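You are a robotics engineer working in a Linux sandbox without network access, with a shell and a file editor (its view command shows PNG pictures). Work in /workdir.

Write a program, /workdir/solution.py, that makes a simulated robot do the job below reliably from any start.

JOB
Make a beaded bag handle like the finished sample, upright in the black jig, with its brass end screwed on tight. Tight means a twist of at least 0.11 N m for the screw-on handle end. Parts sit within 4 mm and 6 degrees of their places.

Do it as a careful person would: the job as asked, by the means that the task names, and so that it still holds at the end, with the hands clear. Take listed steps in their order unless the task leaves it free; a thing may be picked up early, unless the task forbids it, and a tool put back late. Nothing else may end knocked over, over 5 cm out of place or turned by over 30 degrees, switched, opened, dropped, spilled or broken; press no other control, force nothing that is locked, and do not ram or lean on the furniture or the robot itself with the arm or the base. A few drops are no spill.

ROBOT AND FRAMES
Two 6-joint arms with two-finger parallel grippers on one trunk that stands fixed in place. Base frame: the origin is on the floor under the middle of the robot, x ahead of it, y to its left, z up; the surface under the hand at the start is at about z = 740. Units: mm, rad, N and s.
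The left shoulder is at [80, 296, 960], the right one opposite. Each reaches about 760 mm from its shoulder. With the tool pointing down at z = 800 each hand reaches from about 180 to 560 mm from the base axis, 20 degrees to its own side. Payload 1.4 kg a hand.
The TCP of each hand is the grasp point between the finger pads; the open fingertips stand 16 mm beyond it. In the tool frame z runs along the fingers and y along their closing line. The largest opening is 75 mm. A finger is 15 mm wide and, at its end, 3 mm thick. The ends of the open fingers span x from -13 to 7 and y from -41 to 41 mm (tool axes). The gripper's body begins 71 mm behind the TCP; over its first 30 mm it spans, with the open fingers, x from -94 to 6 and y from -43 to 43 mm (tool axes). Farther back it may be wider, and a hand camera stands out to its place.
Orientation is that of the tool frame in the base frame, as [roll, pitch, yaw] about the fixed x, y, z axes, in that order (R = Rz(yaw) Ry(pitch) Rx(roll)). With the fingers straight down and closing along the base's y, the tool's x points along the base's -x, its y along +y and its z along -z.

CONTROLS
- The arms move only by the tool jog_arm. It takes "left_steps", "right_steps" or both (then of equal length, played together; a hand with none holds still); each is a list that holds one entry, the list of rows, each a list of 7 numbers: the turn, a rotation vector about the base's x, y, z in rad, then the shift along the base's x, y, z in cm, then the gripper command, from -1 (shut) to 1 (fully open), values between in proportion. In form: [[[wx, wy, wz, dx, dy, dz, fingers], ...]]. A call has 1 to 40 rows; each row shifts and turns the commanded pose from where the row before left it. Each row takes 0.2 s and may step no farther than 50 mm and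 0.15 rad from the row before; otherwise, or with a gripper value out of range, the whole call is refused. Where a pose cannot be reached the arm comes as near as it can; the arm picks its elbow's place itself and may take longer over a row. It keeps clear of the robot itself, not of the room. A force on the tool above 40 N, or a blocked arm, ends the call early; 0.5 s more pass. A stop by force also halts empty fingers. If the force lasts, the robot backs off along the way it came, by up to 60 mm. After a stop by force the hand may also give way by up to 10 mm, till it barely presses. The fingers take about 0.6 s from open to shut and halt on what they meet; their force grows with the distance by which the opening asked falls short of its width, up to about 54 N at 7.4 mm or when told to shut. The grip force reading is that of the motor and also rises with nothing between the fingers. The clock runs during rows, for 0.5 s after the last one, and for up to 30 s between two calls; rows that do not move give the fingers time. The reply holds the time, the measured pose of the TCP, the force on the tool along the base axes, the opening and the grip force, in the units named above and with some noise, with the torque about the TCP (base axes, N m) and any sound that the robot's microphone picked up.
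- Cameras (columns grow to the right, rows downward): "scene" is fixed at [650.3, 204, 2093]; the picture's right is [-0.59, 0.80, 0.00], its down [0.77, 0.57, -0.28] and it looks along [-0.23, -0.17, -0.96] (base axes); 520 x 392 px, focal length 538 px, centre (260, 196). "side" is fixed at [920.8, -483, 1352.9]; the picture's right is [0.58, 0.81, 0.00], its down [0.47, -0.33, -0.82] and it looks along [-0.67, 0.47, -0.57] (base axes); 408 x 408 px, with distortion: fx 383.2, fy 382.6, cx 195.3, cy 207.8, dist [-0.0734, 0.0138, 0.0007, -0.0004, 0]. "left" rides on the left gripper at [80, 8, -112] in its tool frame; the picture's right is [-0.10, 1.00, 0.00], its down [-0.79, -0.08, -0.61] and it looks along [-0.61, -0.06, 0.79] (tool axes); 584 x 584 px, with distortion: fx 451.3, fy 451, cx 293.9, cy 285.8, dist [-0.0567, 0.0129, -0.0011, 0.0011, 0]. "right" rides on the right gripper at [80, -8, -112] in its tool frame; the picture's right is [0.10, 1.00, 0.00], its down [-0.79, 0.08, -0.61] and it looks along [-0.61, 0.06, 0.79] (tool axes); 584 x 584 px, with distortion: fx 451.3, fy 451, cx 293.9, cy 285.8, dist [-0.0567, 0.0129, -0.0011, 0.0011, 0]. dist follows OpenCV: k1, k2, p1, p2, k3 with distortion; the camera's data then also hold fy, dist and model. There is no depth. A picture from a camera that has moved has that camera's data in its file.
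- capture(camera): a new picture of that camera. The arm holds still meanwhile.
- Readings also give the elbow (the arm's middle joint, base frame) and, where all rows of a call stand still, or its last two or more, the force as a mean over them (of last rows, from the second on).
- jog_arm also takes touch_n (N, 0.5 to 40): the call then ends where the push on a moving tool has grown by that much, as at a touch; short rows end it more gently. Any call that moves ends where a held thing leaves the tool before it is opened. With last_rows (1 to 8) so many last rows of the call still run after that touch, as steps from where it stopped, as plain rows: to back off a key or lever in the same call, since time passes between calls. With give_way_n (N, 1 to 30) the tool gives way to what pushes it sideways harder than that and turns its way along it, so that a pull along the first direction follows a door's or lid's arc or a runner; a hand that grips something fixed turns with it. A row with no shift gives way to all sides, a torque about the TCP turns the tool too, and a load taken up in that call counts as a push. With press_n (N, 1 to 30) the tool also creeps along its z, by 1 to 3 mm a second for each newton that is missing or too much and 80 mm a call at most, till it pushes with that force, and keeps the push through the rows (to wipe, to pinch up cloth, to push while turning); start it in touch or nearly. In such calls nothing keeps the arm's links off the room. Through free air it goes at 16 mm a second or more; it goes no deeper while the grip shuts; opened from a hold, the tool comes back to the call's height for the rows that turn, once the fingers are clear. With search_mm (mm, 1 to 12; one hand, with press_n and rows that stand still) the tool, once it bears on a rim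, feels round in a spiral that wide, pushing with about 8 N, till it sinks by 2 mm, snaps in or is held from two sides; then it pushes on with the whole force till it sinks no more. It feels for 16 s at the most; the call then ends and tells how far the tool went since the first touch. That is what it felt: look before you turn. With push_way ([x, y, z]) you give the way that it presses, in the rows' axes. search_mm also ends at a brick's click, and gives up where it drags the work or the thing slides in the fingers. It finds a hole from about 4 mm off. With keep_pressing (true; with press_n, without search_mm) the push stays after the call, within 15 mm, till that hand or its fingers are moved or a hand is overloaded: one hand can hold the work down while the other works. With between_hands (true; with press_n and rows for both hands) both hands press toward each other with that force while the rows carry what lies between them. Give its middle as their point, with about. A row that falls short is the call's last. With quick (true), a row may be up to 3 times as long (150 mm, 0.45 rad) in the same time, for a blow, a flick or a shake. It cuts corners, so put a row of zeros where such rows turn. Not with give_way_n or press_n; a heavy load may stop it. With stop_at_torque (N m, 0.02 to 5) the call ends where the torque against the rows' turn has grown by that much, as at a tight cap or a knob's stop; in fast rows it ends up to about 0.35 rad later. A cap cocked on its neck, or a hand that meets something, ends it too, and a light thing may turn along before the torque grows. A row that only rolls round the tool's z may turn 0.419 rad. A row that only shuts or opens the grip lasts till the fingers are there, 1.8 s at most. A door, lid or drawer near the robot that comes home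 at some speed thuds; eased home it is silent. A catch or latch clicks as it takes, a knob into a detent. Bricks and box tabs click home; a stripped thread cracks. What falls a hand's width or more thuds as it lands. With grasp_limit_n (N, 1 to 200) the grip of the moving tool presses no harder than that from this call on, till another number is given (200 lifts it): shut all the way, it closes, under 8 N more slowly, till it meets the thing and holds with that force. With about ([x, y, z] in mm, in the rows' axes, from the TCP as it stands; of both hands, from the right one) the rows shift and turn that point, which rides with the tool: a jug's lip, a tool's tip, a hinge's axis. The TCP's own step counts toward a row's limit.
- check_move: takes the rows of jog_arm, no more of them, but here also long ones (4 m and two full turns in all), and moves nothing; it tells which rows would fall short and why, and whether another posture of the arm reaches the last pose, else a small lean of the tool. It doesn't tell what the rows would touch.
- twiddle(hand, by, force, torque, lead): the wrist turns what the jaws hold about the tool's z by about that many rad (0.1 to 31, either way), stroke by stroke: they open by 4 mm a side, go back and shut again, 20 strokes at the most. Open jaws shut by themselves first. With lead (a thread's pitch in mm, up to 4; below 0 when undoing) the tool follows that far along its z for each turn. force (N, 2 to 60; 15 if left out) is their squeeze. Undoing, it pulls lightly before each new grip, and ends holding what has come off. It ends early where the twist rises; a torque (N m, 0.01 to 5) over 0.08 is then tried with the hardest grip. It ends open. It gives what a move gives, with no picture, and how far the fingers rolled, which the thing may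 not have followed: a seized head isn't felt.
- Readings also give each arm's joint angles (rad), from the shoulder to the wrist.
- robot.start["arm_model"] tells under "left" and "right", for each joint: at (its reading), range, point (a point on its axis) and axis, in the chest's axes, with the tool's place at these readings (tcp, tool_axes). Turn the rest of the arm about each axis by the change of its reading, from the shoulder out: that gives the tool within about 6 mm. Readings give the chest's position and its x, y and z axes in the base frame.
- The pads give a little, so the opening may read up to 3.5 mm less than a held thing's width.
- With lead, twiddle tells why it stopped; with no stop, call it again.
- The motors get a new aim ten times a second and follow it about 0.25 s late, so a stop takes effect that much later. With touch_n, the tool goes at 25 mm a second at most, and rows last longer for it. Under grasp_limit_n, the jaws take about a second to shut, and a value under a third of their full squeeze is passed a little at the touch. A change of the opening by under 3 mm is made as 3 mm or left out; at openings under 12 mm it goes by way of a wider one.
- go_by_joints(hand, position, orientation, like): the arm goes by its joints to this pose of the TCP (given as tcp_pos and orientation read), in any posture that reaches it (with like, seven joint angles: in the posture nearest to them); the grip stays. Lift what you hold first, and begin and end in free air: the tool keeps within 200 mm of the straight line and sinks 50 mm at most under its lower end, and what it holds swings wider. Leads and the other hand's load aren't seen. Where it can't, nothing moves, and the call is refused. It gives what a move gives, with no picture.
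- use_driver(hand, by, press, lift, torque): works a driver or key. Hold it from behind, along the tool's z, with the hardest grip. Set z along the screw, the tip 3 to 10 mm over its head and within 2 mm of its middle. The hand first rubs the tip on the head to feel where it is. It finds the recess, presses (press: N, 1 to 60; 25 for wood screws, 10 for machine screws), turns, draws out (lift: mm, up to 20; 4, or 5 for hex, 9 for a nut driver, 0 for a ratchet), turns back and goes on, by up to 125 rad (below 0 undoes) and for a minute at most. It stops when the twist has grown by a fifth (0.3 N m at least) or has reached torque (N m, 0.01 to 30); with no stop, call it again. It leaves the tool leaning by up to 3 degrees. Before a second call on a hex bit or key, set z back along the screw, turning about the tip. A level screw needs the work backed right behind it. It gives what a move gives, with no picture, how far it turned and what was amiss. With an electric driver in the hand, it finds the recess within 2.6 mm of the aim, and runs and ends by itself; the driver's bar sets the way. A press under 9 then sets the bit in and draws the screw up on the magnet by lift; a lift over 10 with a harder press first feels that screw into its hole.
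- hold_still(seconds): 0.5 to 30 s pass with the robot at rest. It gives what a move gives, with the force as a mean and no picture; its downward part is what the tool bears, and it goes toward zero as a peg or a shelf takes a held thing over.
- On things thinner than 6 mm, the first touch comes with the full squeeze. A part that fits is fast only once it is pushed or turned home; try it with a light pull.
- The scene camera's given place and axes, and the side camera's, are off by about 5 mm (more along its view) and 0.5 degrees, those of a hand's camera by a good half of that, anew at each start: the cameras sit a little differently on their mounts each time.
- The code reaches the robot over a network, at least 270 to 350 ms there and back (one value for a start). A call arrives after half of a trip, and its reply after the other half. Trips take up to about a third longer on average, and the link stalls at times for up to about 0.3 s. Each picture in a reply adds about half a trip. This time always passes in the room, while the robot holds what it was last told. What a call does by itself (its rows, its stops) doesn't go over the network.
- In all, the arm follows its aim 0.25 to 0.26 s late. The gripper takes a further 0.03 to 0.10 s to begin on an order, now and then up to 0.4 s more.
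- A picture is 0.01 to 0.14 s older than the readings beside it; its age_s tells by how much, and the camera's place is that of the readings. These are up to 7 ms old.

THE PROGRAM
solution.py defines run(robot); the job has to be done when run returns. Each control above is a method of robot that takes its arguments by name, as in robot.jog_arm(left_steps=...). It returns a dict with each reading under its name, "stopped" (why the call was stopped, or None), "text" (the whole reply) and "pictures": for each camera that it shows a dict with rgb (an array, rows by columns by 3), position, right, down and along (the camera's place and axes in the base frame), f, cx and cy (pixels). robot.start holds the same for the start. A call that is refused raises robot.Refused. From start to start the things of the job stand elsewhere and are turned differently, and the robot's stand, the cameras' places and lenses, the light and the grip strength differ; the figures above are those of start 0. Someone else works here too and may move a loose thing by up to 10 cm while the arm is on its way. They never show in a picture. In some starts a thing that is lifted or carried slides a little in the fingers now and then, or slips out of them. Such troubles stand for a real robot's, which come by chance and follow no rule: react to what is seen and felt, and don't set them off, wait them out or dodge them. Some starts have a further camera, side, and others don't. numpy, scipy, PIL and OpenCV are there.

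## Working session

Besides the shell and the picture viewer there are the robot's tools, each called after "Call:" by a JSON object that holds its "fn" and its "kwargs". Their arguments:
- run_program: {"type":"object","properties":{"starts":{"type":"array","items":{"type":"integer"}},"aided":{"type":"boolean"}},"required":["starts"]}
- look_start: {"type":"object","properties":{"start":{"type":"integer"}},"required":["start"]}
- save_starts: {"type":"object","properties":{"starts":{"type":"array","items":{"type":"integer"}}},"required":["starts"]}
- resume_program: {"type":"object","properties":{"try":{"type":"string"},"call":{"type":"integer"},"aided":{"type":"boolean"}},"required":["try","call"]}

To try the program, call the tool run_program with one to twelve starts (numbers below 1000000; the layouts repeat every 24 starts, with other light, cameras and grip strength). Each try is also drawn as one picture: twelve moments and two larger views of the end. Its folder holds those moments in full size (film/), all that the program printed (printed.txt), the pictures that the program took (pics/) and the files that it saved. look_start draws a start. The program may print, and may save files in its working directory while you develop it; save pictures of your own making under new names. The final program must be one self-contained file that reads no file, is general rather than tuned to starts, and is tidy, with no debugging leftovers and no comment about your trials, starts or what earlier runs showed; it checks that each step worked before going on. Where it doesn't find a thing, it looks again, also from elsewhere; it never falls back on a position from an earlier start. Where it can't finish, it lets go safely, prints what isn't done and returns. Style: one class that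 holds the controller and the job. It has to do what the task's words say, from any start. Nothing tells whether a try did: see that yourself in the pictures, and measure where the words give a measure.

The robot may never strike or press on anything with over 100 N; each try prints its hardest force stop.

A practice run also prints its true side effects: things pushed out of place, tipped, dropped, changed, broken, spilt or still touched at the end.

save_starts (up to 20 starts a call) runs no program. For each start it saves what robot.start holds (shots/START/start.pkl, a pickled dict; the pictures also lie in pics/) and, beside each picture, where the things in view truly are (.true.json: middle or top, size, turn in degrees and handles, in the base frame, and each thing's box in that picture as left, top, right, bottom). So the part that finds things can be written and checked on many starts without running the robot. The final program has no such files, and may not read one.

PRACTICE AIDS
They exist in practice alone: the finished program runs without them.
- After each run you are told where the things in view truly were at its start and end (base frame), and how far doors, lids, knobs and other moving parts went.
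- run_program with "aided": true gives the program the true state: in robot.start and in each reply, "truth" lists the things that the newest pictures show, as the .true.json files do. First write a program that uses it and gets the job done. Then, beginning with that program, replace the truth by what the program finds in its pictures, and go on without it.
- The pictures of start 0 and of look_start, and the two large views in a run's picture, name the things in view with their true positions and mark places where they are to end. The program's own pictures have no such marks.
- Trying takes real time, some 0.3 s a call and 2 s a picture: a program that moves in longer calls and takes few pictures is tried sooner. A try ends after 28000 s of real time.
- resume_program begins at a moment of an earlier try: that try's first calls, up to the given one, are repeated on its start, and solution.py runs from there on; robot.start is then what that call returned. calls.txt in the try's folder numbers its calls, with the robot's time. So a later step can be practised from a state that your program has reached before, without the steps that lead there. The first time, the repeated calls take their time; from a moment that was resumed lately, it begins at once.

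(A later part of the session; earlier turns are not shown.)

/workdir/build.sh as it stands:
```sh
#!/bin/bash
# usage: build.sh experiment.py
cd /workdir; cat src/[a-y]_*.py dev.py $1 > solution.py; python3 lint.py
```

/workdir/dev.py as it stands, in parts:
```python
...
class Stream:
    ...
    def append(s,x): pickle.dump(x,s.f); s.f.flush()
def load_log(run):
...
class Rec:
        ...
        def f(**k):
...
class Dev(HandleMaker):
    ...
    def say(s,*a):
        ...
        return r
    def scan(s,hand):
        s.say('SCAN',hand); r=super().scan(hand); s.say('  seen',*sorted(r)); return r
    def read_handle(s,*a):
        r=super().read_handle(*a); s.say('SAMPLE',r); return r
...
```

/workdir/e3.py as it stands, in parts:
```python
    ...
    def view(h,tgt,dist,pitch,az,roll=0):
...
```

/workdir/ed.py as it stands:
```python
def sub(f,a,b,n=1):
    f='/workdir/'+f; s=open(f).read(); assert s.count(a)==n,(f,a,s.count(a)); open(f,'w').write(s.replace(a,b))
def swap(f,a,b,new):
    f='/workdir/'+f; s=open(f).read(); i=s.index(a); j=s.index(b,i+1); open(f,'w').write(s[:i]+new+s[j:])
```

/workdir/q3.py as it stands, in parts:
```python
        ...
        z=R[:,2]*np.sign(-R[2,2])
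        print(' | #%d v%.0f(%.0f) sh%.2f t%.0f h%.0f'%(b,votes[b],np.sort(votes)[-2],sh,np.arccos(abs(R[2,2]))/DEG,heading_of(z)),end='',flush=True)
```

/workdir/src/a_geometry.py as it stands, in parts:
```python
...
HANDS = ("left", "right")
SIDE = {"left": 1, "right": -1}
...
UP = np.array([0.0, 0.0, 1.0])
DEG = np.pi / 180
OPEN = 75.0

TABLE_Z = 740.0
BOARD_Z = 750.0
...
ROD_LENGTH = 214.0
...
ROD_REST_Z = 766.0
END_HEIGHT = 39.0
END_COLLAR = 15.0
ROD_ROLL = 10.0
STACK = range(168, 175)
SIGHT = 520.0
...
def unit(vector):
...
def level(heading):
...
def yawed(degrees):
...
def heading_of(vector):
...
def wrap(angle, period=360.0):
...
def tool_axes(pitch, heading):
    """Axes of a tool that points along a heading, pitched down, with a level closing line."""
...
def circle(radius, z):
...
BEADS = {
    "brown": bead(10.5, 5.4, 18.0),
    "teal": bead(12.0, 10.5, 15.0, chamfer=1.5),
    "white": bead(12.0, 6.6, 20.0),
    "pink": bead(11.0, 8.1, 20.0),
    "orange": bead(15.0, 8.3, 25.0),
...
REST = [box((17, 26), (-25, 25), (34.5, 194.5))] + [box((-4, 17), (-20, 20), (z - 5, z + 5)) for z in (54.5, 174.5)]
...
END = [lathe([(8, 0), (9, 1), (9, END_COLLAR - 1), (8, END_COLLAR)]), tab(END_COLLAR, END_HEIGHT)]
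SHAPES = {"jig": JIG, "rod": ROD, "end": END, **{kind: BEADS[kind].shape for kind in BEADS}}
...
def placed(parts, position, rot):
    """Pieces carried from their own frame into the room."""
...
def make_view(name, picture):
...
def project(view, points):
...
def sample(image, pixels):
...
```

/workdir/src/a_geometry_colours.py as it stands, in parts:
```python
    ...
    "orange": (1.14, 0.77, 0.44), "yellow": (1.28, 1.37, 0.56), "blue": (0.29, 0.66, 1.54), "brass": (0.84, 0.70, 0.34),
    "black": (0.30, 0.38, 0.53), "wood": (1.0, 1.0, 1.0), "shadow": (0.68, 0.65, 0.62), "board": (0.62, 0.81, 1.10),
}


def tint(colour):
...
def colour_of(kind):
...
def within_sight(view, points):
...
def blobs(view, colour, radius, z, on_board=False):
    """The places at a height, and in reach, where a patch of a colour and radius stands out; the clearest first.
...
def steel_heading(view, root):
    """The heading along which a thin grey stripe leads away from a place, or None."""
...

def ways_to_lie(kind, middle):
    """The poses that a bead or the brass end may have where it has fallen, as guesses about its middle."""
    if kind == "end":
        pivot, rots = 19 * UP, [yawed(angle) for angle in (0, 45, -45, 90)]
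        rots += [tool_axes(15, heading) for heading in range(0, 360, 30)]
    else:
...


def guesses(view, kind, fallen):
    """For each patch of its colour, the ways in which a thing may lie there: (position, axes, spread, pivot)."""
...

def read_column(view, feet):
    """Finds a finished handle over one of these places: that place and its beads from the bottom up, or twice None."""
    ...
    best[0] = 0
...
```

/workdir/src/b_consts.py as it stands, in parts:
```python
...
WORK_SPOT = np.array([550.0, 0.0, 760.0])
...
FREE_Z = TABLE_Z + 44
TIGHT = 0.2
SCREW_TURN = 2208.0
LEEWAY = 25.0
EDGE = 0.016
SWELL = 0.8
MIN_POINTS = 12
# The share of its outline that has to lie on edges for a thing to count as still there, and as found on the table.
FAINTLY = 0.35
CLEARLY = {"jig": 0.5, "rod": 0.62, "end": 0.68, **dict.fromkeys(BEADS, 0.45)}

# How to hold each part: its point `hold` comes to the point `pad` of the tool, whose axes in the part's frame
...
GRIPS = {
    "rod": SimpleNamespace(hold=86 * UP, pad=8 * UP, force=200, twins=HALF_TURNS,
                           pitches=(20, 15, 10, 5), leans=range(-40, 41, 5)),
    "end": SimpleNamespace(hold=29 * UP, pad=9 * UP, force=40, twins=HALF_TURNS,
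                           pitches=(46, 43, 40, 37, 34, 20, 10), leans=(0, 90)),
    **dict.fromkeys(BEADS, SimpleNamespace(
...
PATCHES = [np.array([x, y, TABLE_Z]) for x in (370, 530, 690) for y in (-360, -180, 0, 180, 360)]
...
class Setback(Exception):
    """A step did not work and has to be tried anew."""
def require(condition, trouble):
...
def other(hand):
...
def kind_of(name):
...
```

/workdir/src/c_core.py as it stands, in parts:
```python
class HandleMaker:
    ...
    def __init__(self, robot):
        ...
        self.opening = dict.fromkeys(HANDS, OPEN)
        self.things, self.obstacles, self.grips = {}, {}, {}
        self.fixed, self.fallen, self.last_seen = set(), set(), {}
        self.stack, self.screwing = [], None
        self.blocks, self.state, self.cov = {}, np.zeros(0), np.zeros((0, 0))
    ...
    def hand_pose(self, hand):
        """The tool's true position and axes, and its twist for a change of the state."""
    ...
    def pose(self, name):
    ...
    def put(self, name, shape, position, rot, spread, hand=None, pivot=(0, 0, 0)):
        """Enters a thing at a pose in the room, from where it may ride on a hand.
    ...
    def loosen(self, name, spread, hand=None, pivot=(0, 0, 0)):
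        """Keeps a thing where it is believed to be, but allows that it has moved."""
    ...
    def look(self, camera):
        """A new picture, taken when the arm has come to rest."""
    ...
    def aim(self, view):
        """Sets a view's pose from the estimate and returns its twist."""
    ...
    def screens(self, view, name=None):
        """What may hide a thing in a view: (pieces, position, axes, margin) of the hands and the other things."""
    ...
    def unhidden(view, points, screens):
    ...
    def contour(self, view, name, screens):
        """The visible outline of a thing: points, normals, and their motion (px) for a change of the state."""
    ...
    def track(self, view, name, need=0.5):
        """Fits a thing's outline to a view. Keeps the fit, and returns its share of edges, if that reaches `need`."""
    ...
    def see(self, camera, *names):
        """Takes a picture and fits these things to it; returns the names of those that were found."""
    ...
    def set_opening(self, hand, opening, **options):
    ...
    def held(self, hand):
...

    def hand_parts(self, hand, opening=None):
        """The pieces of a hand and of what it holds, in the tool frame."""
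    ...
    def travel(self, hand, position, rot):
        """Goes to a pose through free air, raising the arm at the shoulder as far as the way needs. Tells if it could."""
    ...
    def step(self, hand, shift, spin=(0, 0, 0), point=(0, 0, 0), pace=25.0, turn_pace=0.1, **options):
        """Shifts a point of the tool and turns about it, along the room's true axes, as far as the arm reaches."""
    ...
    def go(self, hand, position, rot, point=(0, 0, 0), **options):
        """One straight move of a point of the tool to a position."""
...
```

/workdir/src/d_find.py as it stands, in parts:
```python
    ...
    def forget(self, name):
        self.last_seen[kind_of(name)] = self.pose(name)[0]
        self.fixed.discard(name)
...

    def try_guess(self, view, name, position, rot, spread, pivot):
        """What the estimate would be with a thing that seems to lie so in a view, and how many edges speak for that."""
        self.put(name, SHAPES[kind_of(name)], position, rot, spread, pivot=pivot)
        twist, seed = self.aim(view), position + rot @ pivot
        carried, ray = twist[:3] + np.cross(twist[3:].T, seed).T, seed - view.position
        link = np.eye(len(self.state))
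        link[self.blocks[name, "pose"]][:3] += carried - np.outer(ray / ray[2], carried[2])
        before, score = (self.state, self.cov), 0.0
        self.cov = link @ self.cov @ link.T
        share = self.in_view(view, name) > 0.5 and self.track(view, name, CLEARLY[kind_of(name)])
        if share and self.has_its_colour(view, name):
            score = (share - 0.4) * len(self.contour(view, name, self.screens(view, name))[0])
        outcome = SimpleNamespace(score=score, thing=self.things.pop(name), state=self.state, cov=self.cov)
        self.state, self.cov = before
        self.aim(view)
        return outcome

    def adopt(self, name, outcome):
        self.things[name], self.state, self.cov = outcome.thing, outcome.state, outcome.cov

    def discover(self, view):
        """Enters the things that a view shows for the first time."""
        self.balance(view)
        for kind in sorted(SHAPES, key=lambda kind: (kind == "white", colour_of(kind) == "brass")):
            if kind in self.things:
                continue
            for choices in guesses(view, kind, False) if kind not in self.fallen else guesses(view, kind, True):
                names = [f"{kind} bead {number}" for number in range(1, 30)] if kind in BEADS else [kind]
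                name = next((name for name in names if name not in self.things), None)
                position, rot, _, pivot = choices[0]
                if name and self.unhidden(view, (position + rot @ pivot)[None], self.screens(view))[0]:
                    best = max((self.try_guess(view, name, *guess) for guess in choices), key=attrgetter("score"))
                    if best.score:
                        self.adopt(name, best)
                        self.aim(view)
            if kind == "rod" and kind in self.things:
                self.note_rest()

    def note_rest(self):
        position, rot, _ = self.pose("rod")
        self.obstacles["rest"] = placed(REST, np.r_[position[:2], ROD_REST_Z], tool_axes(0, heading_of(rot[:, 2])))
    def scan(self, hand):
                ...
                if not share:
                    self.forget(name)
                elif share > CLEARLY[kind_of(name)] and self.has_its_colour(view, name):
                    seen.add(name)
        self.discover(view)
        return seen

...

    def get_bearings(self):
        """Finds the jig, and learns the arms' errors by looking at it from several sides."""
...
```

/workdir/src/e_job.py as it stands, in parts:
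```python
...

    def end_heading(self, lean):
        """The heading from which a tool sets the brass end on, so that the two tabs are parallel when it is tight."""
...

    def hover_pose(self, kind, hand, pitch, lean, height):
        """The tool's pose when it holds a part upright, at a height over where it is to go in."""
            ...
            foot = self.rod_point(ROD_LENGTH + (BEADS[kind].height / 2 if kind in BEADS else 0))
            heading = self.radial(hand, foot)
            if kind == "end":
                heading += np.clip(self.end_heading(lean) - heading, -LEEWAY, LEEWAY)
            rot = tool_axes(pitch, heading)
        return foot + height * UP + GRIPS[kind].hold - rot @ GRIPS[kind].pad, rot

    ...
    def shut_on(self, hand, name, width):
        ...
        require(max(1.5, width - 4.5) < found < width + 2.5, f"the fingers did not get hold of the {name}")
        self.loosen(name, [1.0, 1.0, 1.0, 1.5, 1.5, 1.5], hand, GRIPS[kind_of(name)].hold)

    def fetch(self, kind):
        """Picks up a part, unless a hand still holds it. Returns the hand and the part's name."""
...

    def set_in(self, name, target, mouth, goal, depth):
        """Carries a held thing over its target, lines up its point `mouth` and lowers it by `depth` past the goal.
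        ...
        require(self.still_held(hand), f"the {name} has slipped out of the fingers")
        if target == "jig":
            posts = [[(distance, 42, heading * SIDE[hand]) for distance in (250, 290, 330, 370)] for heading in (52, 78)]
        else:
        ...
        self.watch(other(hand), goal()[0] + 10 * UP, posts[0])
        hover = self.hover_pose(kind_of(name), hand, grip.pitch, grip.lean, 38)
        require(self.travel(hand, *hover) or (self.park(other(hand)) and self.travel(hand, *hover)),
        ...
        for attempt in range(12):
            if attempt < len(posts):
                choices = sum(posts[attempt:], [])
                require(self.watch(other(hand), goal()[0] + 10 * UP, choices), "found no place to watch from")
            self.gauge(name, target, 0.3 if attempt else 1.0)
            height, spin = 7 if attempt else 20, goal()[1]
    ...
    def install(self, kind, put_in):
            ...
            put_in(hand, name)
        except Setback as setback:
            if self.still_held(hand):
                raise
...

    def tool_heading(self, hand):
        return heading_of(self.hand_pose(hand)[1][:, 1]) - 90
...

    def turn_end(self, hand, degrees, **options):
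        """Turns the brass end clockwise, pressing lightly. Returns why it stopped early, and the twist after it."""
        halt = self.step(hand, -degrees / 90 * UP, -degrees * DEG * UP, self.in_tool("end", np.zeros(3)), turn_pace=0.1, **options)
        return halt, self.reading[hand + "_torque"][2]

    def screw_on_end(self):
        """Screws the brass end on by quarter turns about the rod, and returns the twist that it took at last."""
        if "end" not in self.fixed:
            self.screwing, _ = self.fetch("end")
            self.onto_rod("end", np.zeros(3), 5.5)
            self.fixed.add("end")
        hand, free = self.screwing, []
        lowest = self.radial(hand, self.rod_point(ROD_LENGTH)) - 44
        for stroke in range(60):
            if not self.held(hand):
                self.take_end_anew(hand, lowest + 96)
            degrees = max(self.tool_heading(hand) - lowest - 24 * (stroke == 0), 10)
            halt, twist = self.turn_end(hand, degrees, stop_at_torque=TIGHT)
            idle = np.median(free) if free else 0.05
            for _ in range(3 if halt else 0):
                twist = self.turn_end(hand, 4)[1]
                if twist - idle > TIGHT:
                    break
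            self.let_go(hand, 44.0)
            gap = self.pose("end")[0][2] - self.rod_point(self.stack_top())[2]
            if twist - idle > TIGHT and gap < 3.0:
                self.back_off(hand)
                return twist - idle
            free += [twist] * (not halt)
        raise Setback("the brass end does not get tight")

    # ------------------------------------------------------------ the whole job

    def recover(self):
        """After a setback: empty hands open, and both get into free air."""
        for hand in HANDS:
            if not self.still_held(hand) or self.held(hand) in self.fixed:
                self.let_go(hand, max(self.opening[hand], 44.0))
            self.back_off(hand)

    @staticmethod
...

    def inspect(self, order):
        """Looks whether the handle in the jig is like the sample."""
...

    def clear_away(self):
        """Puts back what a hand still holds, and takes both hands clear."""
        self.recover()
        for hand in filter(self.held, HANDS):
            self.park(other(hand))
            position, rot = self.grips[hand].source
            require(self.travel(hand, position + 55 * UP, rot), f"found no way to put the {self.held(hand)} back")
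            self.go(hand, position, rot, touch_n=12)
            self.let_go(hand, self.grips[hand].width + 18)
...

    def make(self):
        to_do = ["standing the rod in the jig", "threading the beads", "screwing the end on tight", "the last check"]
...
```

View /workdir/v/a.png

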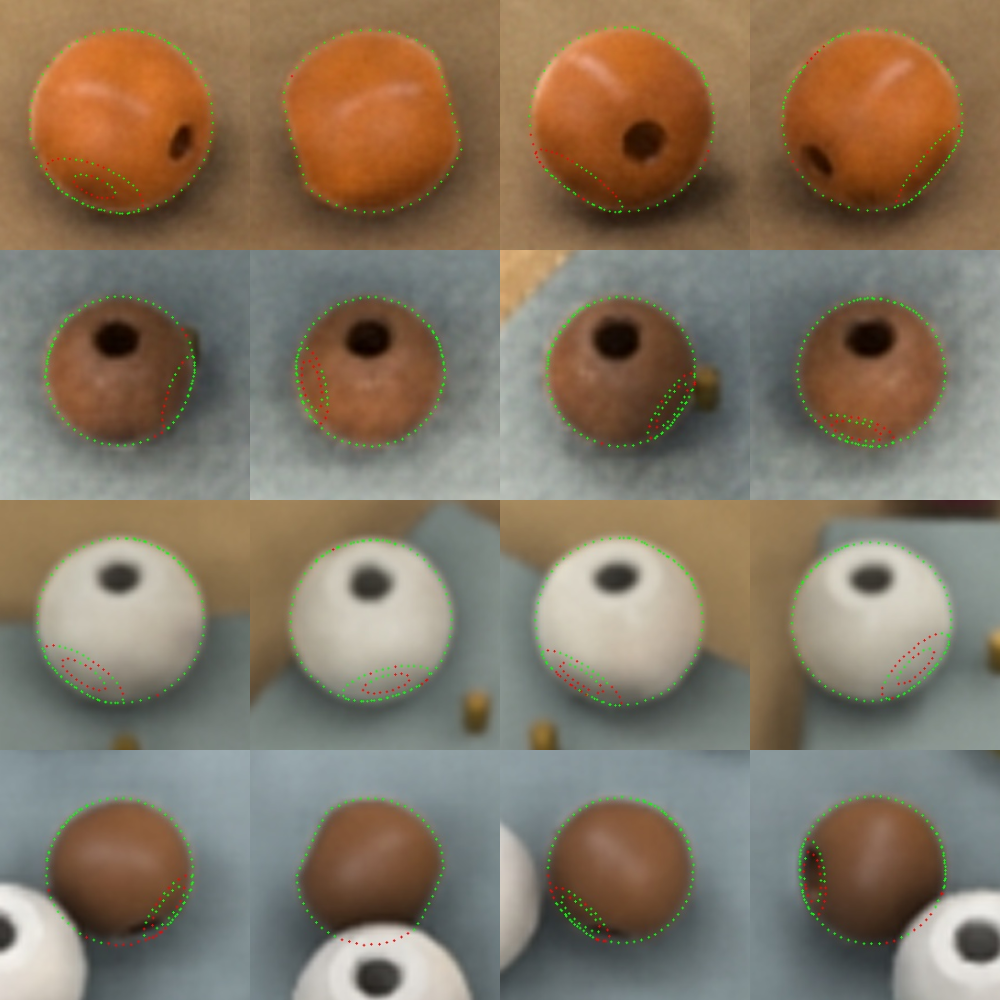

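```bash
cd /workdir && python3 - <<'EOF'
from ed import *
sub('src/a_geometry_colours.py','''def ways_to_lie(kind, middle):''','''def hole_depth(view, kind, position, rot):
    """How well a dark spot shows where a bead in this pose turns its hole to a view; below 0 where it is missing."""
    facing = rot[:, 2] @ unit(view.position - position)
    rings = np.array([circle(radius, np.sign(facing) * BEADS[kind].height / 2) for radius in (1.8, 5.2)])
    inner, outer = np.median(sample(view.light, project(view, position + rings @ rot.T)).sum(2) + 1e-3, axis=1)
    return max(abs(facing) - 0.15, 0) * (min(np.log(outer / inner), 1.5) - 0.5)


def ways_to_lie(kind, middle):''')
sub('src/d_find.py','''            score = (share - 0.4) * len(self.contour(view, name, self.screens(view, name))[0])
''','''            score = share + (hole_depth(view, kind_of(name), *self.pose(name)[:2]) if kind_of(name) in BEADS else 0)
''')
sub('q3.py',"v%.0f(%.0f)","v%.2f(%.2f)")
EOF
(python3 q3.py 033_start9 033_start31 033_start53 > v/q3a.txt 2>&1 &) ; timeout 570 python3 q3.py 034_start2 034_start13 034_start47 034_start64 > v/q3b.txt 2>&1; cat v/q3a.txt v/q3b.txt
```

```text
start9 white t0: | #0 v1.52(0.81) sh0.89 t0 h-69 | #0 v3.07(1.52) sh0.93 t0 h30 | #0 v4.48(2.19) sh0.87 t1 h-6 | #0 v6.01(2.84) sh0.92 t0 h29
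start9 pink t83: | #16 v0.87(0.82) sh0.87 t81 h-109 | #4 v1.87(1.85) sh0.92 t83 h-109 | #4 v2.99(2.95) sh0.90 t83 h-110 | #4 v4.50(4.45) sh0.91 t83 h-110
start9 orange t83: | #4 v1.22(1.09) sh0.84 t84 h80 | #4 v2.22(2.09) sh1.00 t84 h79 | #4 v3.67(3.55) sh0.64 t82 h80 | #4 v4.83(4.27) sh0.87 t83 h81
start9 teal t0: | #0 v1.57(0.43) sh0.90 t1 h178 | #0 v3.02(0.60) sh0.79 t1 h123 | #0 v4.54(1.05) sh0.76 t1 h-162 | #0 v6.06(1.27) sh0.80 t1 h130
start9 brown t0: | #0 v1.36(0.85) sh0.63 t4 h-9 | #0 v2.71(1.63) sh0.72 t7 h171 | #0 v4.18(2.43) sh0.76 t3 h20 | #0 v5.67(3.25) sh0.77 t1 h-0
start9 end t0: | #0 v0.90(0.00) sh0.92 t1 h-87 | #0 v1.76(0.00) sh0.87 t1 h136 none | #0 v2.59(0.00) sh0.87 t1 h115
start31 brown t70: | #14 v0.95(0.90) sh0.96 t68 h-153 | #14 v1.80(1.74) sh0.83 t69 h-150 | #14 v2.71(2.62) sh0.92 t69 h-151 | #14 v3.76(3.46) sh0.89 t68 h-155
start31 white t82: | #5 v0.88(0.87) sh0.95 t83 h128 | #5 v1.63(1.52) sh0.84 t80 h126 | #5 v2.61(2.52) sh0.98 t84 h127 | #5 v3.44(3.31) sh0.84 t81 h126
start31 pink t0: | #0 v1.66(0.63) sh0.99 t1 h-93 | #0 v3.19(1.70) sh0.81 t1 h-35 | #0 v4.84(2.23) sh0.96 t1 h32 | #0 v6.43(3.58) sh0.89 t0 h10
start31 orange t57: | #17 v1.25(1.23) sh0.79 t56 h-77 | #16 v2.61(2.60) sh0.69 t56 h-77 | #16 v3.50(3.34) sh0.86 t53 h-79 | #16 v4.96(4.79) sh0.72 t57 h-78
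start31 teal t0: | #0 v1.40(0.12) sh0.65 t8 h-3
start2 pink t83: | #3 v0.91(0.87) sh0.88 t82 h54
start2 white t70: | #18 v1.33(1.33) sh0.90 t70 h-46 | #18 v2.84(2.82) sh0.89 t70 h-46 | #18 v3.81(3.77) sh0.92 t71 h-45 | #18 v5.19(5.16) sh0.89 t70 h-46
start2 teal t90: | #3 v0.89(0.82) sh0.88 t90 h74 | #3 v1.92(1.83) sh0.94 t90 h-105 | #3 v2.58(2.51) sh0.85 t90 h74 | #3 v3.42(3.35) sh0.81 t90 h-105
start2 end t75: | #10 v0.86(0.80) sh0.88 t77 h171 | #10 v1.83(1.77) sh0.95 t65 h172 | #10 v2.73(2.62) sh0.91 t74 h173 | #10 v3.62(3.49) sh0.91 t71 h175
start13 brown t0: | #0 v1.35(0.83) sh0.64 t1 h-32 | #0 v2.69(1.56) sh0.62 t2 h-30 | #0 v4.10(2.25) sh0.69 t3 h-0 | #0 v5.35(3.09) sh0.66 t7 h90
start13 white t0: | #0 v1.34(0.73) sh0.72 t1 h38 | #0 v2.77(1.42) sh0.72 t1 h-172 | #0 v4.14(2.23) sh0.74 t0 h33 | #0 v5.58(2.91) sh0.82 t0 h-44
start13 pink t83: | #10 v0.86(0.85) sh0.86 t81 h95 | #4 v1.69(1.66) sh0.84 t82 h94 | #4 v2.75(2.70) sh0.92 t82 h93 | #4 v3.63(3.57) sh0.81 t83 h94
start13 orange t83: | #2 v0.90(0.77) sh0.85 t85 h-145 | #2 v1.90(1.76) sh0.99 t89 h33 | #2 v2.59(2.53) sh0.77 t79 h-149 | #2 v3.40(3.35) sh0.85 t86 h-147
start13 teal t90: | #5 v1.06(1.05) sh0.92 t89 h-27 | #6 v1.96(1.95) sh0.93 t89 h-26 | #5 v2.94(2.93) sh0.93 t88 h-28 | #1 v3.66(3.64) sh0.80 t86 h160
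start13 end t88: none | #5 v0.86(0.00) sh0.87 t88 h14
start47 brown t70: | #10 v1.14(0.86) sh0.78 t67 h90 | #10 v2.11(1.76) sh0.97 t70 h89 | #10 v3.45(2.91) sh0.75 t70 h90 | #10 v4.39(3.83) sh0.90 t56 h90
start47 teal t0: | #0 v1.52(0.40) sh0.84 t0 h-118 | #0 v3.00(0.70) sh0.80 t1 h137 | #0 v4.37(0.84) sh0.63 t8 h46 | #0 v5.83(0.84) sh0.78 t1 h77
start47 white t83: none none
start47 pink t83: none
start47 orange t70: | #3 v0.86(0.86) sh0.87 t77 h-103
```

```bash
cd /workdir && cat > q5.py <<'EOF'
exec(open('off.py').read())
import re,sys
run=sys.argv[1]
txt=open(glob.glob(f'runs/{run}/dbg.txt')[0]).read()
closes=[(int(a),b,np.array(eval(c)),int(d),int(e)) for a,b,c,d,e in re.findall(r'\[(\d+)\] CLOSE (.*?) \[(.*)\] (\d+) (-?\d+)\n',txt)]
L=load_log(run); ims=[]
for i,(n,k,r) in enumerate(L):
    if n=='capture' and i>closes[0][0] and k['camera'] in HANDS:
        c=[c for c in closes if c[0]<i][-1]
        if any(w in c[1] for w in sys.argv[2:]):
            v=make_view(k['camera'],r['pictures'][k['camera']]); u=project(v,c[2]).astype(int); print(i,c[1:],u)
            im=cv2.resize(cv2.getRectSubPix(v.rgb,(200,200),(float(u[0]),float(u[1]))),(300,300))[::-1,::-1,::-1]; ims.append(im)
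ims+= [np.zeros_like(ims[0])]*(-len(ims)%4)
cv2.imwrite('v/a.png',np.vstack([np.hstack(ims[i:i+4]) for i in range(0,len(ims),4)]))
EOF
python3 q5.py 034_start47 "round bead" barrel | cut -c1-150; cat v/q3a.txt | tail -8
```

```text
222 ('small round bead', array([517., 343., 760.]), 70, 25) [306 260]
224 ('small round bead', array([517., 343., 760.]), 70, -25) [322 261]
226 ('small round bead', array([517., 343., 760.]), 70, 60) [295 253]
228 ('small round bead', array([517., 343., 760.]), 70, -60) [334 247]
238 ('round bead', array([209., 145., 751.]), 83, 25) [311 261]
241 ('round bead', array([209., 145., 751.]), 83, 60) [295 254]
246 ('barrel bead', array([207., 249., 750.]), 97, 60) [291 253]
249 ('large round bead', array([601., 206., 754.]), 70, 25) [297 265]
251 ('large round bead', array([601., 206., 754.]), 70, -25) [321 256]
253 ('large round bead', array([601., 206., 754.]), 70, 60) [293 256]
255 ('large round bead', array([601., 206., 754.]), 70, -60) [331 238]
start9 brown t0: | #0 v1.36(0.85) sh0.63 t4 h-9 | #0 v2.71(1.63) sh0.72 t7 h171 | #0 v4.18(2.43) sh0.76 t3 h20 | #0 v5.67(3.25) sh0.77 t1 h-0
start9 end t0: | #0 v0.90(0.00) sh0.92 t1 h-87 | #0 v1.76(0.00) sh0.87 t1 h136 none | #0 v2.59(0.00) sh0.87 t1 h115
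start31 brown t70: | #14 v0.95(0.90) sh0.96 t68 h-153 | #14 v1.80(1.74) sh0.83 t69 h-150 | #14 v2.71(2.62) sh0.92 t69 h-151 | #14 v3.76(3.46) sh0.89 t68 h-155
start31 white t82: | #5 v0.88(0.87) sh0.95 t83 h128 | #5 v1.63(1.52) sh0.84 t80 h126 | #5 v2.61(2.52) sh0.98 t84 h127 | #5 v3.44(3.31) sh0.84 t81 h126
start31 pink t0: | #0 v1.66(0.63) sh0.99 t1 h-93 | #0 v3.19(1.70) sh0.81 t1 h-35 | #0 v4.84(2.23) sh0.96 t1 h32 | #0 v6.43(3.58) sh0.89 t0 h10
start31 orange t57: | #17 v1.25(1.23) sh0.79 t56 h-77 | #16 v2.61(2.60) sh0.69 t56 h-77 | #16 v3.50(3.34) sh0.86 t53 h-79 | #16 v4.96(4.79) sh0.72 t57 h-78
start31 teal t0: | #0 v1.40(0.12) sh0.65 t8 h-3 | #0 v2.94(0.40) sh0.86 t1 h53 | #0 v4.33(0.58) sh0.71 t2 h15 | #0 v5.97(0.98) sh0.94 t0 h83
start31 end t75: | #12 v0.88(0.86) sh0.87 t75 h-121
```

View /workdir/v/a.png

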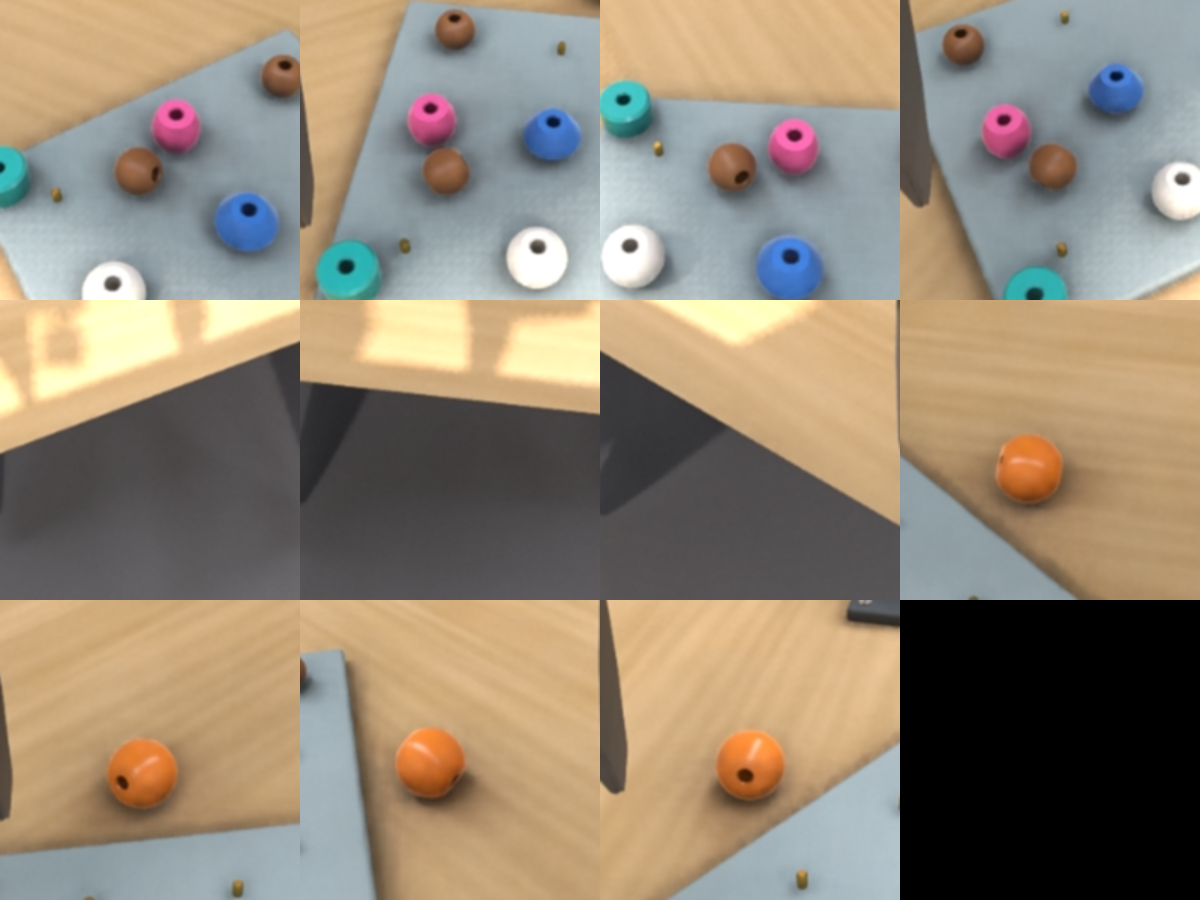

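```bash
cd /workdir
python3 - <<'EOF'
from ed import *
# ---- guesses
swap('src/a_geometry_colours.py','def ways_to_lie(kind, middle):','def read_column(view, feet):','''def rod_guesses(view, z, spread):
    stripes = [(seed, steel_heading(view, seed)) for seed in blobs(view, "brass", 12, z)]
    return [[(seed - 15 * level(heading), tool_axes(0, heading) @ yawed(ROD_ROLL), spread, 15 * UP)]
            for seed, heading in stripes if heading is not None]


def usual_guesses(view, kind):
    """For each patch of its colour, the ways in which a thing may stand there: (position, axes, spread, pivot)."""
    if kind == "rod":
        return rod_guesses(view, ROD_REST_Z, [0.7, 3, 4, 2, 0.7, 4])
    if kind == "jig":
        return [[(seed - 18 * UP, rot, [12, 12, 0.1, 0.05, 0.05, 18], 18 * UP) for rot in EIGHTH_TURNS]
                for seed in blobs(view, "black", 55, TABLE_Z + 18)]
    if kind == "end":
        return [[(seed - END_MIDDLE, rot, [4, 4, 0.3, 0.3, 0.3, 15], END_MIDDLE) for rot in EIGHTH_TURNS]
                for seed in blobs(view, "brass", 12, TABLE_Z + END_MIDDLE[2])]
    rise = BEADS[kind].height / 2 * (kind == "white")
    return [[(seed - rise * UP, np.eye(3), [3, 3, 2, 0.5, 0.5, 1], 0 * UP)]
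            for seed in blobs(view, kind, BEADS[kind].radius, BOARD_Z + BEADS[kind].height / 2 + rise, on_board=True)]


def ways_to_lie(kind, middle):
    """The guesses for a bead or the brass end that has fallen, about its middle."""
    if kind == "end":
        pivot, standing = END_MIDDLE, EIGHTH_TURNS
        lying = [tool_axes(15, heading) for heading in range(0, 360, 30)]
    else:
        pivot, standing = 0 * UP, [np.eye(3)]
        lying = [tool_axes(0, heading) for heading in range(0, 180, 30)]
        lying += [tool_axes(28, heading) for heading in range(0, 360, 30)]
    return [(middle - rot @ pivot, rot, [4, 4, 4, tilt, tilt, 15], pivot)
            for rots, tilt in ((standing, 0.5), (lying, 10)) for rot in rots]


def fallen_guesses(view, kind):
    """For each patch of its colour, the ways in which a part may lie there after a fall."""
    if kind == "rod":
        return rod_guesses(view, TABLE_Z + 14, [8, 6, 6, 2, 2, 15])
    radius, z = (14, TABLE_Z + 10) if kind == "end" else (BEADS[kind].radius, TABLE_Z + 16)
    return [ways_to_lie(kind, seed) for seed in blobs(view, colour_of(kind), radius, z)]


''')
sub('src/a_geometry.py','END_COLLAR = 15.0\n','END_COLLAR = 15.0\nEND_MIDDLE = 20 * UP\n')
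sub('src/a_geometry_colours.py','''"board": (0.62, 0.81, 1.10),
}
''','''"board": (0.62, 0.81, 1.10),
}
EIGHTH_TURNS = [yawed(angle) for angle in (0, 45, -45, 90)]
''')
sub('src/b_consts.py','SCREW_TURN = 2208.0\nLEEWAY = 25.0\n','')
sub('src/b_consts.py','''# The share of its outline that has to lie on edges for a thing to count as still there, and as found on the table.
FAINTLY = 0.35
CLEARLY = {"jig": 0.5, "rod": 0.62, "end": 0.68, **dict.fromkeys(BEADS, 0.45)}
''','''# The share of its outline that has to lie on edges for a thing to count as still there, as found where it
# belongs, and as found in any pose.
FAINTLY = 0.35
CLEARLY = {"jig": 0.5, "rod": 0.62, "end": 0.68, **dict.fromkeys(BEADS, 0.45)}
SURELY = 0.7
''')
sub('src/c_core.py','self.stack, self.screwing = [], None','self.stack = []')
sub('src/c_core.py','    def hand_parts(self','    def hand_parts(self')
# ---- finding
sub('src/d_find.py','self.last_seen[kind_of(name)] = self.pose(name)[0]','self.last_seen[kind_of(name)] = self.pose(name)[:2]')
swap('src/d_find.py','    def try_guess(self','    def get_bearings(self','''    def try_guess(self, view, name, position, rot, spread, pivot):
        """What the estimate would be with a thing that seems to lie so in a view, and how much speaks for that."""
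        kind = kind_of(name)
        self.put(name, SHAPES[kind], position, rot, spread, pivot=pivot)
        twist, seed = self.aim(view), position + rot @ pivot
        carried, ray = twist[:3] + np.cross(twist[3:].T, seed).T, seed - view.position
        link = np.eye(len(self.state))
        link[self.blocks[name, "pose"]][:3] += carried - np.outer(ray / ray[2], carried[2])
        before, score = (self.state, self.cov), 0.0
        self.cov = link @ self.cov @ link.T
        share = self.in_view(view, name) > 0.5 and self.track(view, name, CLEARLY[kind])
        if share and self.has_its_colour(view, name):
            score = share + (hole_depth(view, kind, *self.pose(name)[:2]) if kind in BEADS else 0)
        outcome = SimpleNamespace(score=score, thing=self.things.pop(name), state=self.state, cov=self.cov)
        self.state, self.cov = before
        self.aim(view)
        return outcome

    def adopt(self, name, outcome):
        self.things[name], self.state, self.cov = outcome.thing, outcome.state, outcome.cov

    def discover(self, view, kind, guesses, least=0.0):
        """Enters the things of a kind that a view shows for the first time, each by the best of its guesses."""
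        names = [f"{kind} bead {number}" for number in range(1, 30)] if kind in BEADS else [kind]
        for choices in guesses:
            name = next((name for name in names if name not in self.things), None)
            position, rot, _, pivot = choices[0]
            if name and self.unhidden(view, (position + rot @ pivot)[None], self.screens(view))[0]:
                best = max((self.try_guess(view, name, *guess) for guess in choices), key=attrgetter("score"))
                if best.score > least:
                    self.adopt(name, best)
                    self.aim(view)

    def note_rest(self):
        """Keeps the hands off the rod's rest, whose place the rod tells while it lies on it."""
        position, rot, _ = self.pose("rod")
        if position[2] > ROD_REST_Z - 8:
            self.obstacles["rest"] = placed(REST, np.r_[position[:2], ROD_REST_Z], tool_axes(0, heading_of(rot[:, 2])))

    def look_at(self, place, distance, swerve):
        """A view of the table about a place, taken with the hand of that side, or None."""
        hand = HANDS[int(place[1] < 0)]
        if self.opening[hand] < OPEN:
            self.set_opening(hand, OPEN)
        heading = self.radial(hand, place) + swerve
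        choices = [(distance * share, pitch, heading, 32) for share in (1, 0.85) for pitch in range(90, 45, -8)]
        choices.sort(key=lambda choice: -choice[0] * np.sin((choice[1] - 32) * DEG))
        if self.watch(hand, place, choices) or (self.park(other(hand)) and self.watch(hand, place, choices)):
            return self.look(hand)
        return None

    def look_over(self, place, distance, swerve=0, sought=None):
        """Looks at the table about a place, forgets the loose things that have left their places and enters new ones.

        Returns the names of those that it has found where they were."""
        view, seen = self.look_at(place, distance, swerve), set()
        if view is None:
            return seen
        for name in self.loose():
            if within_sight(view, self.pose(name)[0]) and self.in_view(view, name) > 0.55:
                share = self.track(view, name, FAINTLY)
                if not share:
                    self.forget(name)
                elif share > CLEARLY[kind_of(name)] and self.has_its_colour(view, name):
                    seen.add(name)
        self.balance(view)
        for kind in sorted(SHAPES, key=lambda kind: (kind == "white", colour_of(kind) == "brass")):
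            if kind not in self.things:
                self.discover(view, kind, usual_guesses(view, kind))
            if kind == "rod" and kind in self.loose():
                self.note_rest()
        if sought in self.fallen and not self.loose(sought):
            self.discover(view, sought, fallen_guesses(view, sought), SURELY)
        return seen

    def orient(self, name):
        """Lets close views from several sides vote on how a fallen bead or brass end lies; forgets it if few see it."""
        kind, votes = kind_of(name), 0.0
        for swerve in (25, -25, 60, -60):
            position, rot, _ = self.pose(name)
            middle, kept = position + rot @ END_MIDDLE * (kind == "end"), self.things[name]
            view = self.look_at(middle, 290, swerve)
            if view is not None:
                outcomes = [self.try_guess(view, name, *guess) for guess in ways_to_lie(kind, middle)]
                votes = votes + np.array([outcome.score for outcome in outcomes])
                self.adopt(name, outcomes[votes.argmax()])
        if np.max(votes) < 2 * SURELY:
            self.forget(name)

    def confirm(self, name):
        """Looks closely at a loose thing from two sides, and forgets it unless it is there."""
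        kind, sightings = kind_of(name), 0
        hold, tilt = GRIPS[kind].hold, 4.0 if kind in self.fallen else 1.0
        if kind in self.fallen and kind != "rod":
            self.orient(name)
        if name in self.things:
            self.loosen(name, [3.0, 3.0, 2.0, tilt, tilt, 3.0], pivot=hold)
        for swerve in (25, -25, 0, 45):
            if name in self.things and sightings < 2:
                position, rot, _ = self.pose(name)
                sightings += name in self.look_over(position + rot @ hold / 2, 290, swerve)
        if name in self.things and not sightings:
            self.forget(name)
        return name in self.things

    def find(self, kind):
        """Returns the name of a loose thing of a kind, for which it searches the table as far as need be."""
        near = self.last_seen[kind][0] if kind in self.last_seen else WORK_SPOT
        for swerve in (0, 30, -30):
            for patch in sorted(PATCHES, key=lambda place: np.linalg.norm(place - near)):
                if not self.loose(kind):
                    self.look_over(patch, 400, swerve, kind)
                for name in self.loose(kind):
                    if name in self.things and self.confirm(name):
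                        return name
            self.fallen.add(kind)
        raise Setback(f"found no {kind} part")

''')
sub('src/d_find.py','middle, kept = position + rot @ END_MIDDLE * (kind == "end"), self.things[name]','middle = position + rot @ END_MIDDLE * (kind == "end")')
# ---- job
swap('src/e_job.py','    def end_heading(self','    def hover_pose(self','')
sub('src/e_job.py','''            heading = self.radial(hand, foot)
            if kind == "end":
                heading += np.clip(self.end_heading(lean) - heading, -LEEWAY, LEEWAY)
            rot = tool_axes(pitch, heading)
''','''            rot = tool_axes(pitch, self.radial(hand, foot))
''')
sub('src/e_job.py','''                if kind == "end":
                    cost += 100 * (abs(self.end_heading(lean) - self.radial(hand, self.pose("jig")[0])) > LEEWAY)
''','')
sub('src/e_job.py','''    def set_in(self, name, target''','''    def take_post(self, hand, target, place, number=0):
        """Takes a camera to where it watches the other hand at the jig or the rod; the jig has a second such post."""
        if target == "jig":
            posts = [(distance, 42, -SIDE[hand] * heading) for heading in (52, 78)[number:] for distance in (250, 290, 330, 370)]
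        else:
            posts = [(distance, pitch, -SIDE[hand] * 54, 40) for distance in (350, 390) for pitch in (52, 46)]
        if self.opening[hand] < OPEN:
            self.set_opening(hand, OPEN)
        return self.watch(hand, place + 10 * UP, posts)

    def set_in(self, name, target''')
swap('src/e_job.py','''        if target == "jig":
            posts = [[(distance''','''        hover = self.hover_pose(kind_of(name)''','''        self.take_post(other(hand), target, goal()[0])
''')
sub('src/e_job.py','''            if attempt < len(posts):
                choices = sum(posts[attempt:], [])
                require(self.watch(other(hand), goal()[0] + 10 * UP, choices), "found no place to watch from")
''','''            if attempt <= (target == "jig"):
                require(self.take_post(other(hand), target, goal()[0], attempt), "found no place to watch from")
''')
sub('src/e_job.py','''        self.forget(name)
        return False

    def rod_seat''','''        self.forget(name)
        self.fallen.add(kind_of(name))
        return False

    def rod_seat''')
swap('src/e_job.py','    def tool_heading(self','    def turn_end(self','''    def set_end_on(self):
        hand = self.install("end", lambda hand, name: self.onto_rod(name, np.zeros(3), 5.5))
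        pose = self.rod_point(ROD_LENGTH - 6), yawed(heading_of(self.last_seen["end"][1][:, 0]))
        require(self.shows_at(hand, "end", *pose, [1.5, 1.5, 1.5, 2.0, 2.0, 8.0]), "the brass end is not on the rod")
        self.fixed.add("end")

    def grip_tab(self, hand, highest):
        """Turns the open hand about the brass end, at most to a heading, and grips its tab, flat or by the edges."""
        way, (position, rot, _) = GRIPS["end"], self.pose("end")
        heading = highest - (highest - heading_of(rot[:, 0])) % 90
        axes = tool_axes(32, heading)
        if np.linalg.norm(self.hand_pose(hand)[0] - position - way.hold) > 25:
            self.set_opening(hand, AJAR)
            require(self.travel(hand, position + way.hold + 45 * UP - axes @ way.pad, axes), "found no way to the tab")
            self.see(hand, "end")
        self.go(hand, self.pose("end")[0] + way.hold, axes, way.pad, turn_pace=0.14)
        if not self.see(hand, "end") | self.see(other(hand), "end"):
            self.loosen("end", [4.0, 4.0, 3.0, 3.0, 3.0, 20.0])
            if not self.see(hand, "end") | self.see(other(hand), "end"):
                self.forget("end")
                raise Setback("the brass end is no longer on the rod")
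        position, rot, _ = self.pose("end")
        self.close_in(hand, position + way.hold - axes @ way.pad)
        self.shut_on(hand, "end", np.ptp(END[1].points @ (yawed(wrap(heading_of(rot[:, 0]) - heading, 90)) @ axes[:, 1] @ rot)))

''')
EOF
grep -n "grips\[" src/*.py
```

```text
src/e_job.py:98:        grip.source, self.grips[hand] = self.hand_pose(hand)[:2], grip
src/e_job.py:106:        if name and self.reading[hand + "_width"] < max(1.5, self.grips[hand].width - 8):
src/e_job.py:137:        grip = self.grips[hand]
src/e_job.py:201:        self.let_go(hand, self.grips[hand].width + 20)
src/e_job.py:238:            self.shut_on(hand, name, self.grips[hand].width)
src/e_job.py:364:            position, rot = self.grips[hand].source
src/e_job.py:367:            self.let_go(hand, self.grips[hand].width + 18)
```

```bash
cd /workdir && python3 - <<'EOF'
from ed import *
sub('src/e_job.py','''np.ptp(END[1].points @ (yawed(wrap(heading_of(rot[:, 0]) - heading, 90)) @ axes[:, 1] @ rot)))''','''np.ptp(END[1].points @ np.round(axes[:, 1] @ rot)))''')
sub('src/e_job.py','''        self.loosen(name, [1.0, 1.0, 1.0, 1.5, 1.5, 1.5], hand, GRIPS[kind_of(name)].hold)
''','''        self.loosen(name, [1.0, 1.0, 1.0, 1.5, 1.5, 1.5], hand, GRIPS[kind_of(name)].hold)
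        self.gripped[hand] = found
''')
sub('src/e_job.py','max(1.5, self.grips[hand].width - 8)','max(1.5, self.gripped[hand] - 5)')
sub('src/c_core.py','self.things, self.obstacles, self.grips = {}, {}, {}','self.things, self.obstacles, self.grips, self.gripped = {}, {}, {}, {}')
sub('src/a_geometry.py','OPEN = 75.0\n','OPEN = 75.0\nAJAR = 44.0\n')
swap('src/e_job.py','    def turn_end(self','    def inspect(self','''    def turn_end(self, hand, degrees, **options):
        """Turns the brass end clockwise, pressing lightly. Returns why it stopped early, and the twist after it."""
        axis = self.in_tool("end", np.zeros(3))
        halt = self.step(hand, -degrees / 90 * UP, -degrees * DEG * UP, axis, turn_pace=0.1, **options)
        return halt, self.reading[hand + "_torque"][2]

    def screw_on_end(self):
        """Screws the brass end on by quarter turns about the rod, and returns the twist that it took at last."""
        if "end" not in self.fixed:
            self.set_end_on()
        hand, free, tip = "right", [], self.rod_point(ROD_LENGTH)
        lowest = self.radial(hand, tip) - 44
        require(self.take_post(other(hand), "rod", tip), "found no place to watch from")
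        for _ in range(60):
            self.grip_tab(hand, lowest + 96)
            heading = heading_of(self.hand_pose(hand)[1][:, 1]) - 90
            halt, twist = self.turn_end(hand, max(heading - lowest, 10), stop_at_torque=TIGHT)
            idle = np.median(free) if free else 0.05
            for _ in range(3 if halt else 0):
                twist = self.turn_end(hand, 4)[1]
                if twist - idle > TIGHT:
                    break
            self.let_go(hand, AJAR)
            gap = self.pose("end")[0][2] - self.rod_point(self.stack_top())[2]
            if twist - idle > TIGHT and gap < 3.0:
                self.back_off(hand)
                return twist - idle
            free += [twist] * (not halt)
        raise Setback("the brass end does not get tight")

    # ------------------------------------------------------------ the whole job

    def recover(self):
        """After a setback: hands open unless they carry something, and get into free air."""
        for hand in HANDS:
            if not self.still_held(hand) or self.held(hand) in self.fixed:
                self.let_go(hand, max(self.opening[hand], AJAR))
            self.back_off(hand)

    def put_back(self):
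        """Sets what a hand still holds down where it was taken from."""
        for hand in filter(self.held, HANDS):
            name, (position, rot) = self.held(hand), self.grips[hand].source
            self.park(other(hand))
            require(self.travel(hand, position + 55 * UP, rot), f"found no way to put the {name} back")
            self.go(hand, position + 20 * UP, rot, touch_n=15)
            self.go(hand, position, rot, pace=4.0, touch_n=12)
            self.let_go(hand, self.grips[hand].width + 18)
            self.step(hand, 60 * UP)
            self.forget(name)
            self.fallen.add(kind_of(name))

    @staticmethod
    def report(setback):
        print(f"Setback: {setback}.")

    def persist(self, step, *arguments):
        """Tries a step until it works, a few times at most; now and then it begins anew with empty hands."""
        for failures in range(TRIES):
            try:
                if failures:
                    self.recover()
                if failures and failures % 4 == 0:
                    self.put_back()
                return step(*arguments)
            except Setback as setback:
                self.report(setback)
        raise Setback(f"it failed {TRIES} times")

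''')
swap('src/e_job.py','    def clear_away(self','    def make(self','''    def clear_away(self):
        """Leaves both hands empty and clear of the work."""
        self.recover()
        self.put_back()
        for hand in HANDS:
            self.park(hand)

''')
sub('src/b_consts.py','TIGHT = 0.2\n','TIGHT = 0.2\nTRIES = 7\n')
sub('src/e_job.py','''        except Setback as setback:
            print(f"Not done: {', '.join(to_do)} ({setback}).")''','''        except Exception as trouble:
            print(f"Not done: {', '.join(to_do)} ({trouble}).")''')
sub('dev.py','''    def scan(s,hand):
        s.say('SCAN',hand); r=super().scan(hand); s.say('  seen',*sorted(r)); return r
''','''    def look_over(s,*a):
        s.say('SCAN',*a); r=super().look_over(*a); s.say('  seen',*sorted(r)); return r
    def adopt(s,name,o):
        super().adopt(name,o); p,R,_=s.pose(name); s.say('  ADOPT',name,'%.2f'%o.score,p,'tilt %.0f head %.0f'%(np.arccos(R[2,2])/DEG,heading_of(R[:,2])))
    def try_guess(s,*a):
        d=s.draw; s.draw=False; r=super().try_guess(*a); s.draw=d; return r
    def forget(s,name):
        s.say('  FORGET',name); super().forget(name)
    def persist(s,*a):
        try: return super().persist(*a)
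        except Exception: s.say(traceback.format_exc()); raise
''')
EOF
grep -n "wrap(" src/*.py; ./build.sh x13.py; cat lint.py
```

```text
src/a_geometry.py:67:def wrap(angle, period=360.0):
lint done
import ast,sys,builtins
src=open('/workdir/solution.py').read(); t=ast.parse(src)
defs={n.name for n in ast.walk(t) if isinstance(n,ast.FunctionDef)}
attrs={n.attr for n in ast.walk(t) if isinstance(n,ast.Attribute) and isinstance(n.ctx,ast.Store)}
for n in ast.walk(t):
    if isinstance(n,ast.Attribute) and isinstance(n.value,ast.Name) and n.value.id=='self' and n.attr not in defs|attrs: print('unknown attr',n.attr,n.lineno)
    if isinstance(n,ast.Attribute) and isinstance(n.value,ast.Call) and getattr(n.value.func,'id','')=='super':
        cls=[c for c in t.body if isinstance(c,ast.ClassDef) and c.name=='HandleMaker'][0]
        if n.attr not in {f.name for f in cls.body if isinstance(f,ast.FunctionDef)}: print('unknown super',n.attr,n.lineno)
import symtable
top=symtable.symtable(src,'s','exec'); G={s.get_name() for s in top.get_symbols() if s.is_assigned() or s.is_imported() or s.is_namespace()}
def walk(tb):
    for s in tb.get_symbols():
        if s.is_global() and s.is_referenced() and s.get_name() not in G and not hasattr(builtins,s.get_name()) and s.get_name()!='RESUME': print('undefined',s.get_name(),tb.get_name())
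    for c in tb.get_children(): walk(c)
walk(top)
if '-u' in sys.argv:
    import re
    for name in sorted(G|defs|attrs):
        if len(re.findall(r'\b'+name+r'\b',src))<2: print('unused',name)
    print('long lines',[i+1 for i,l in enumerate(src.splitlines()) if len(l)>120])
print('lint done')
```

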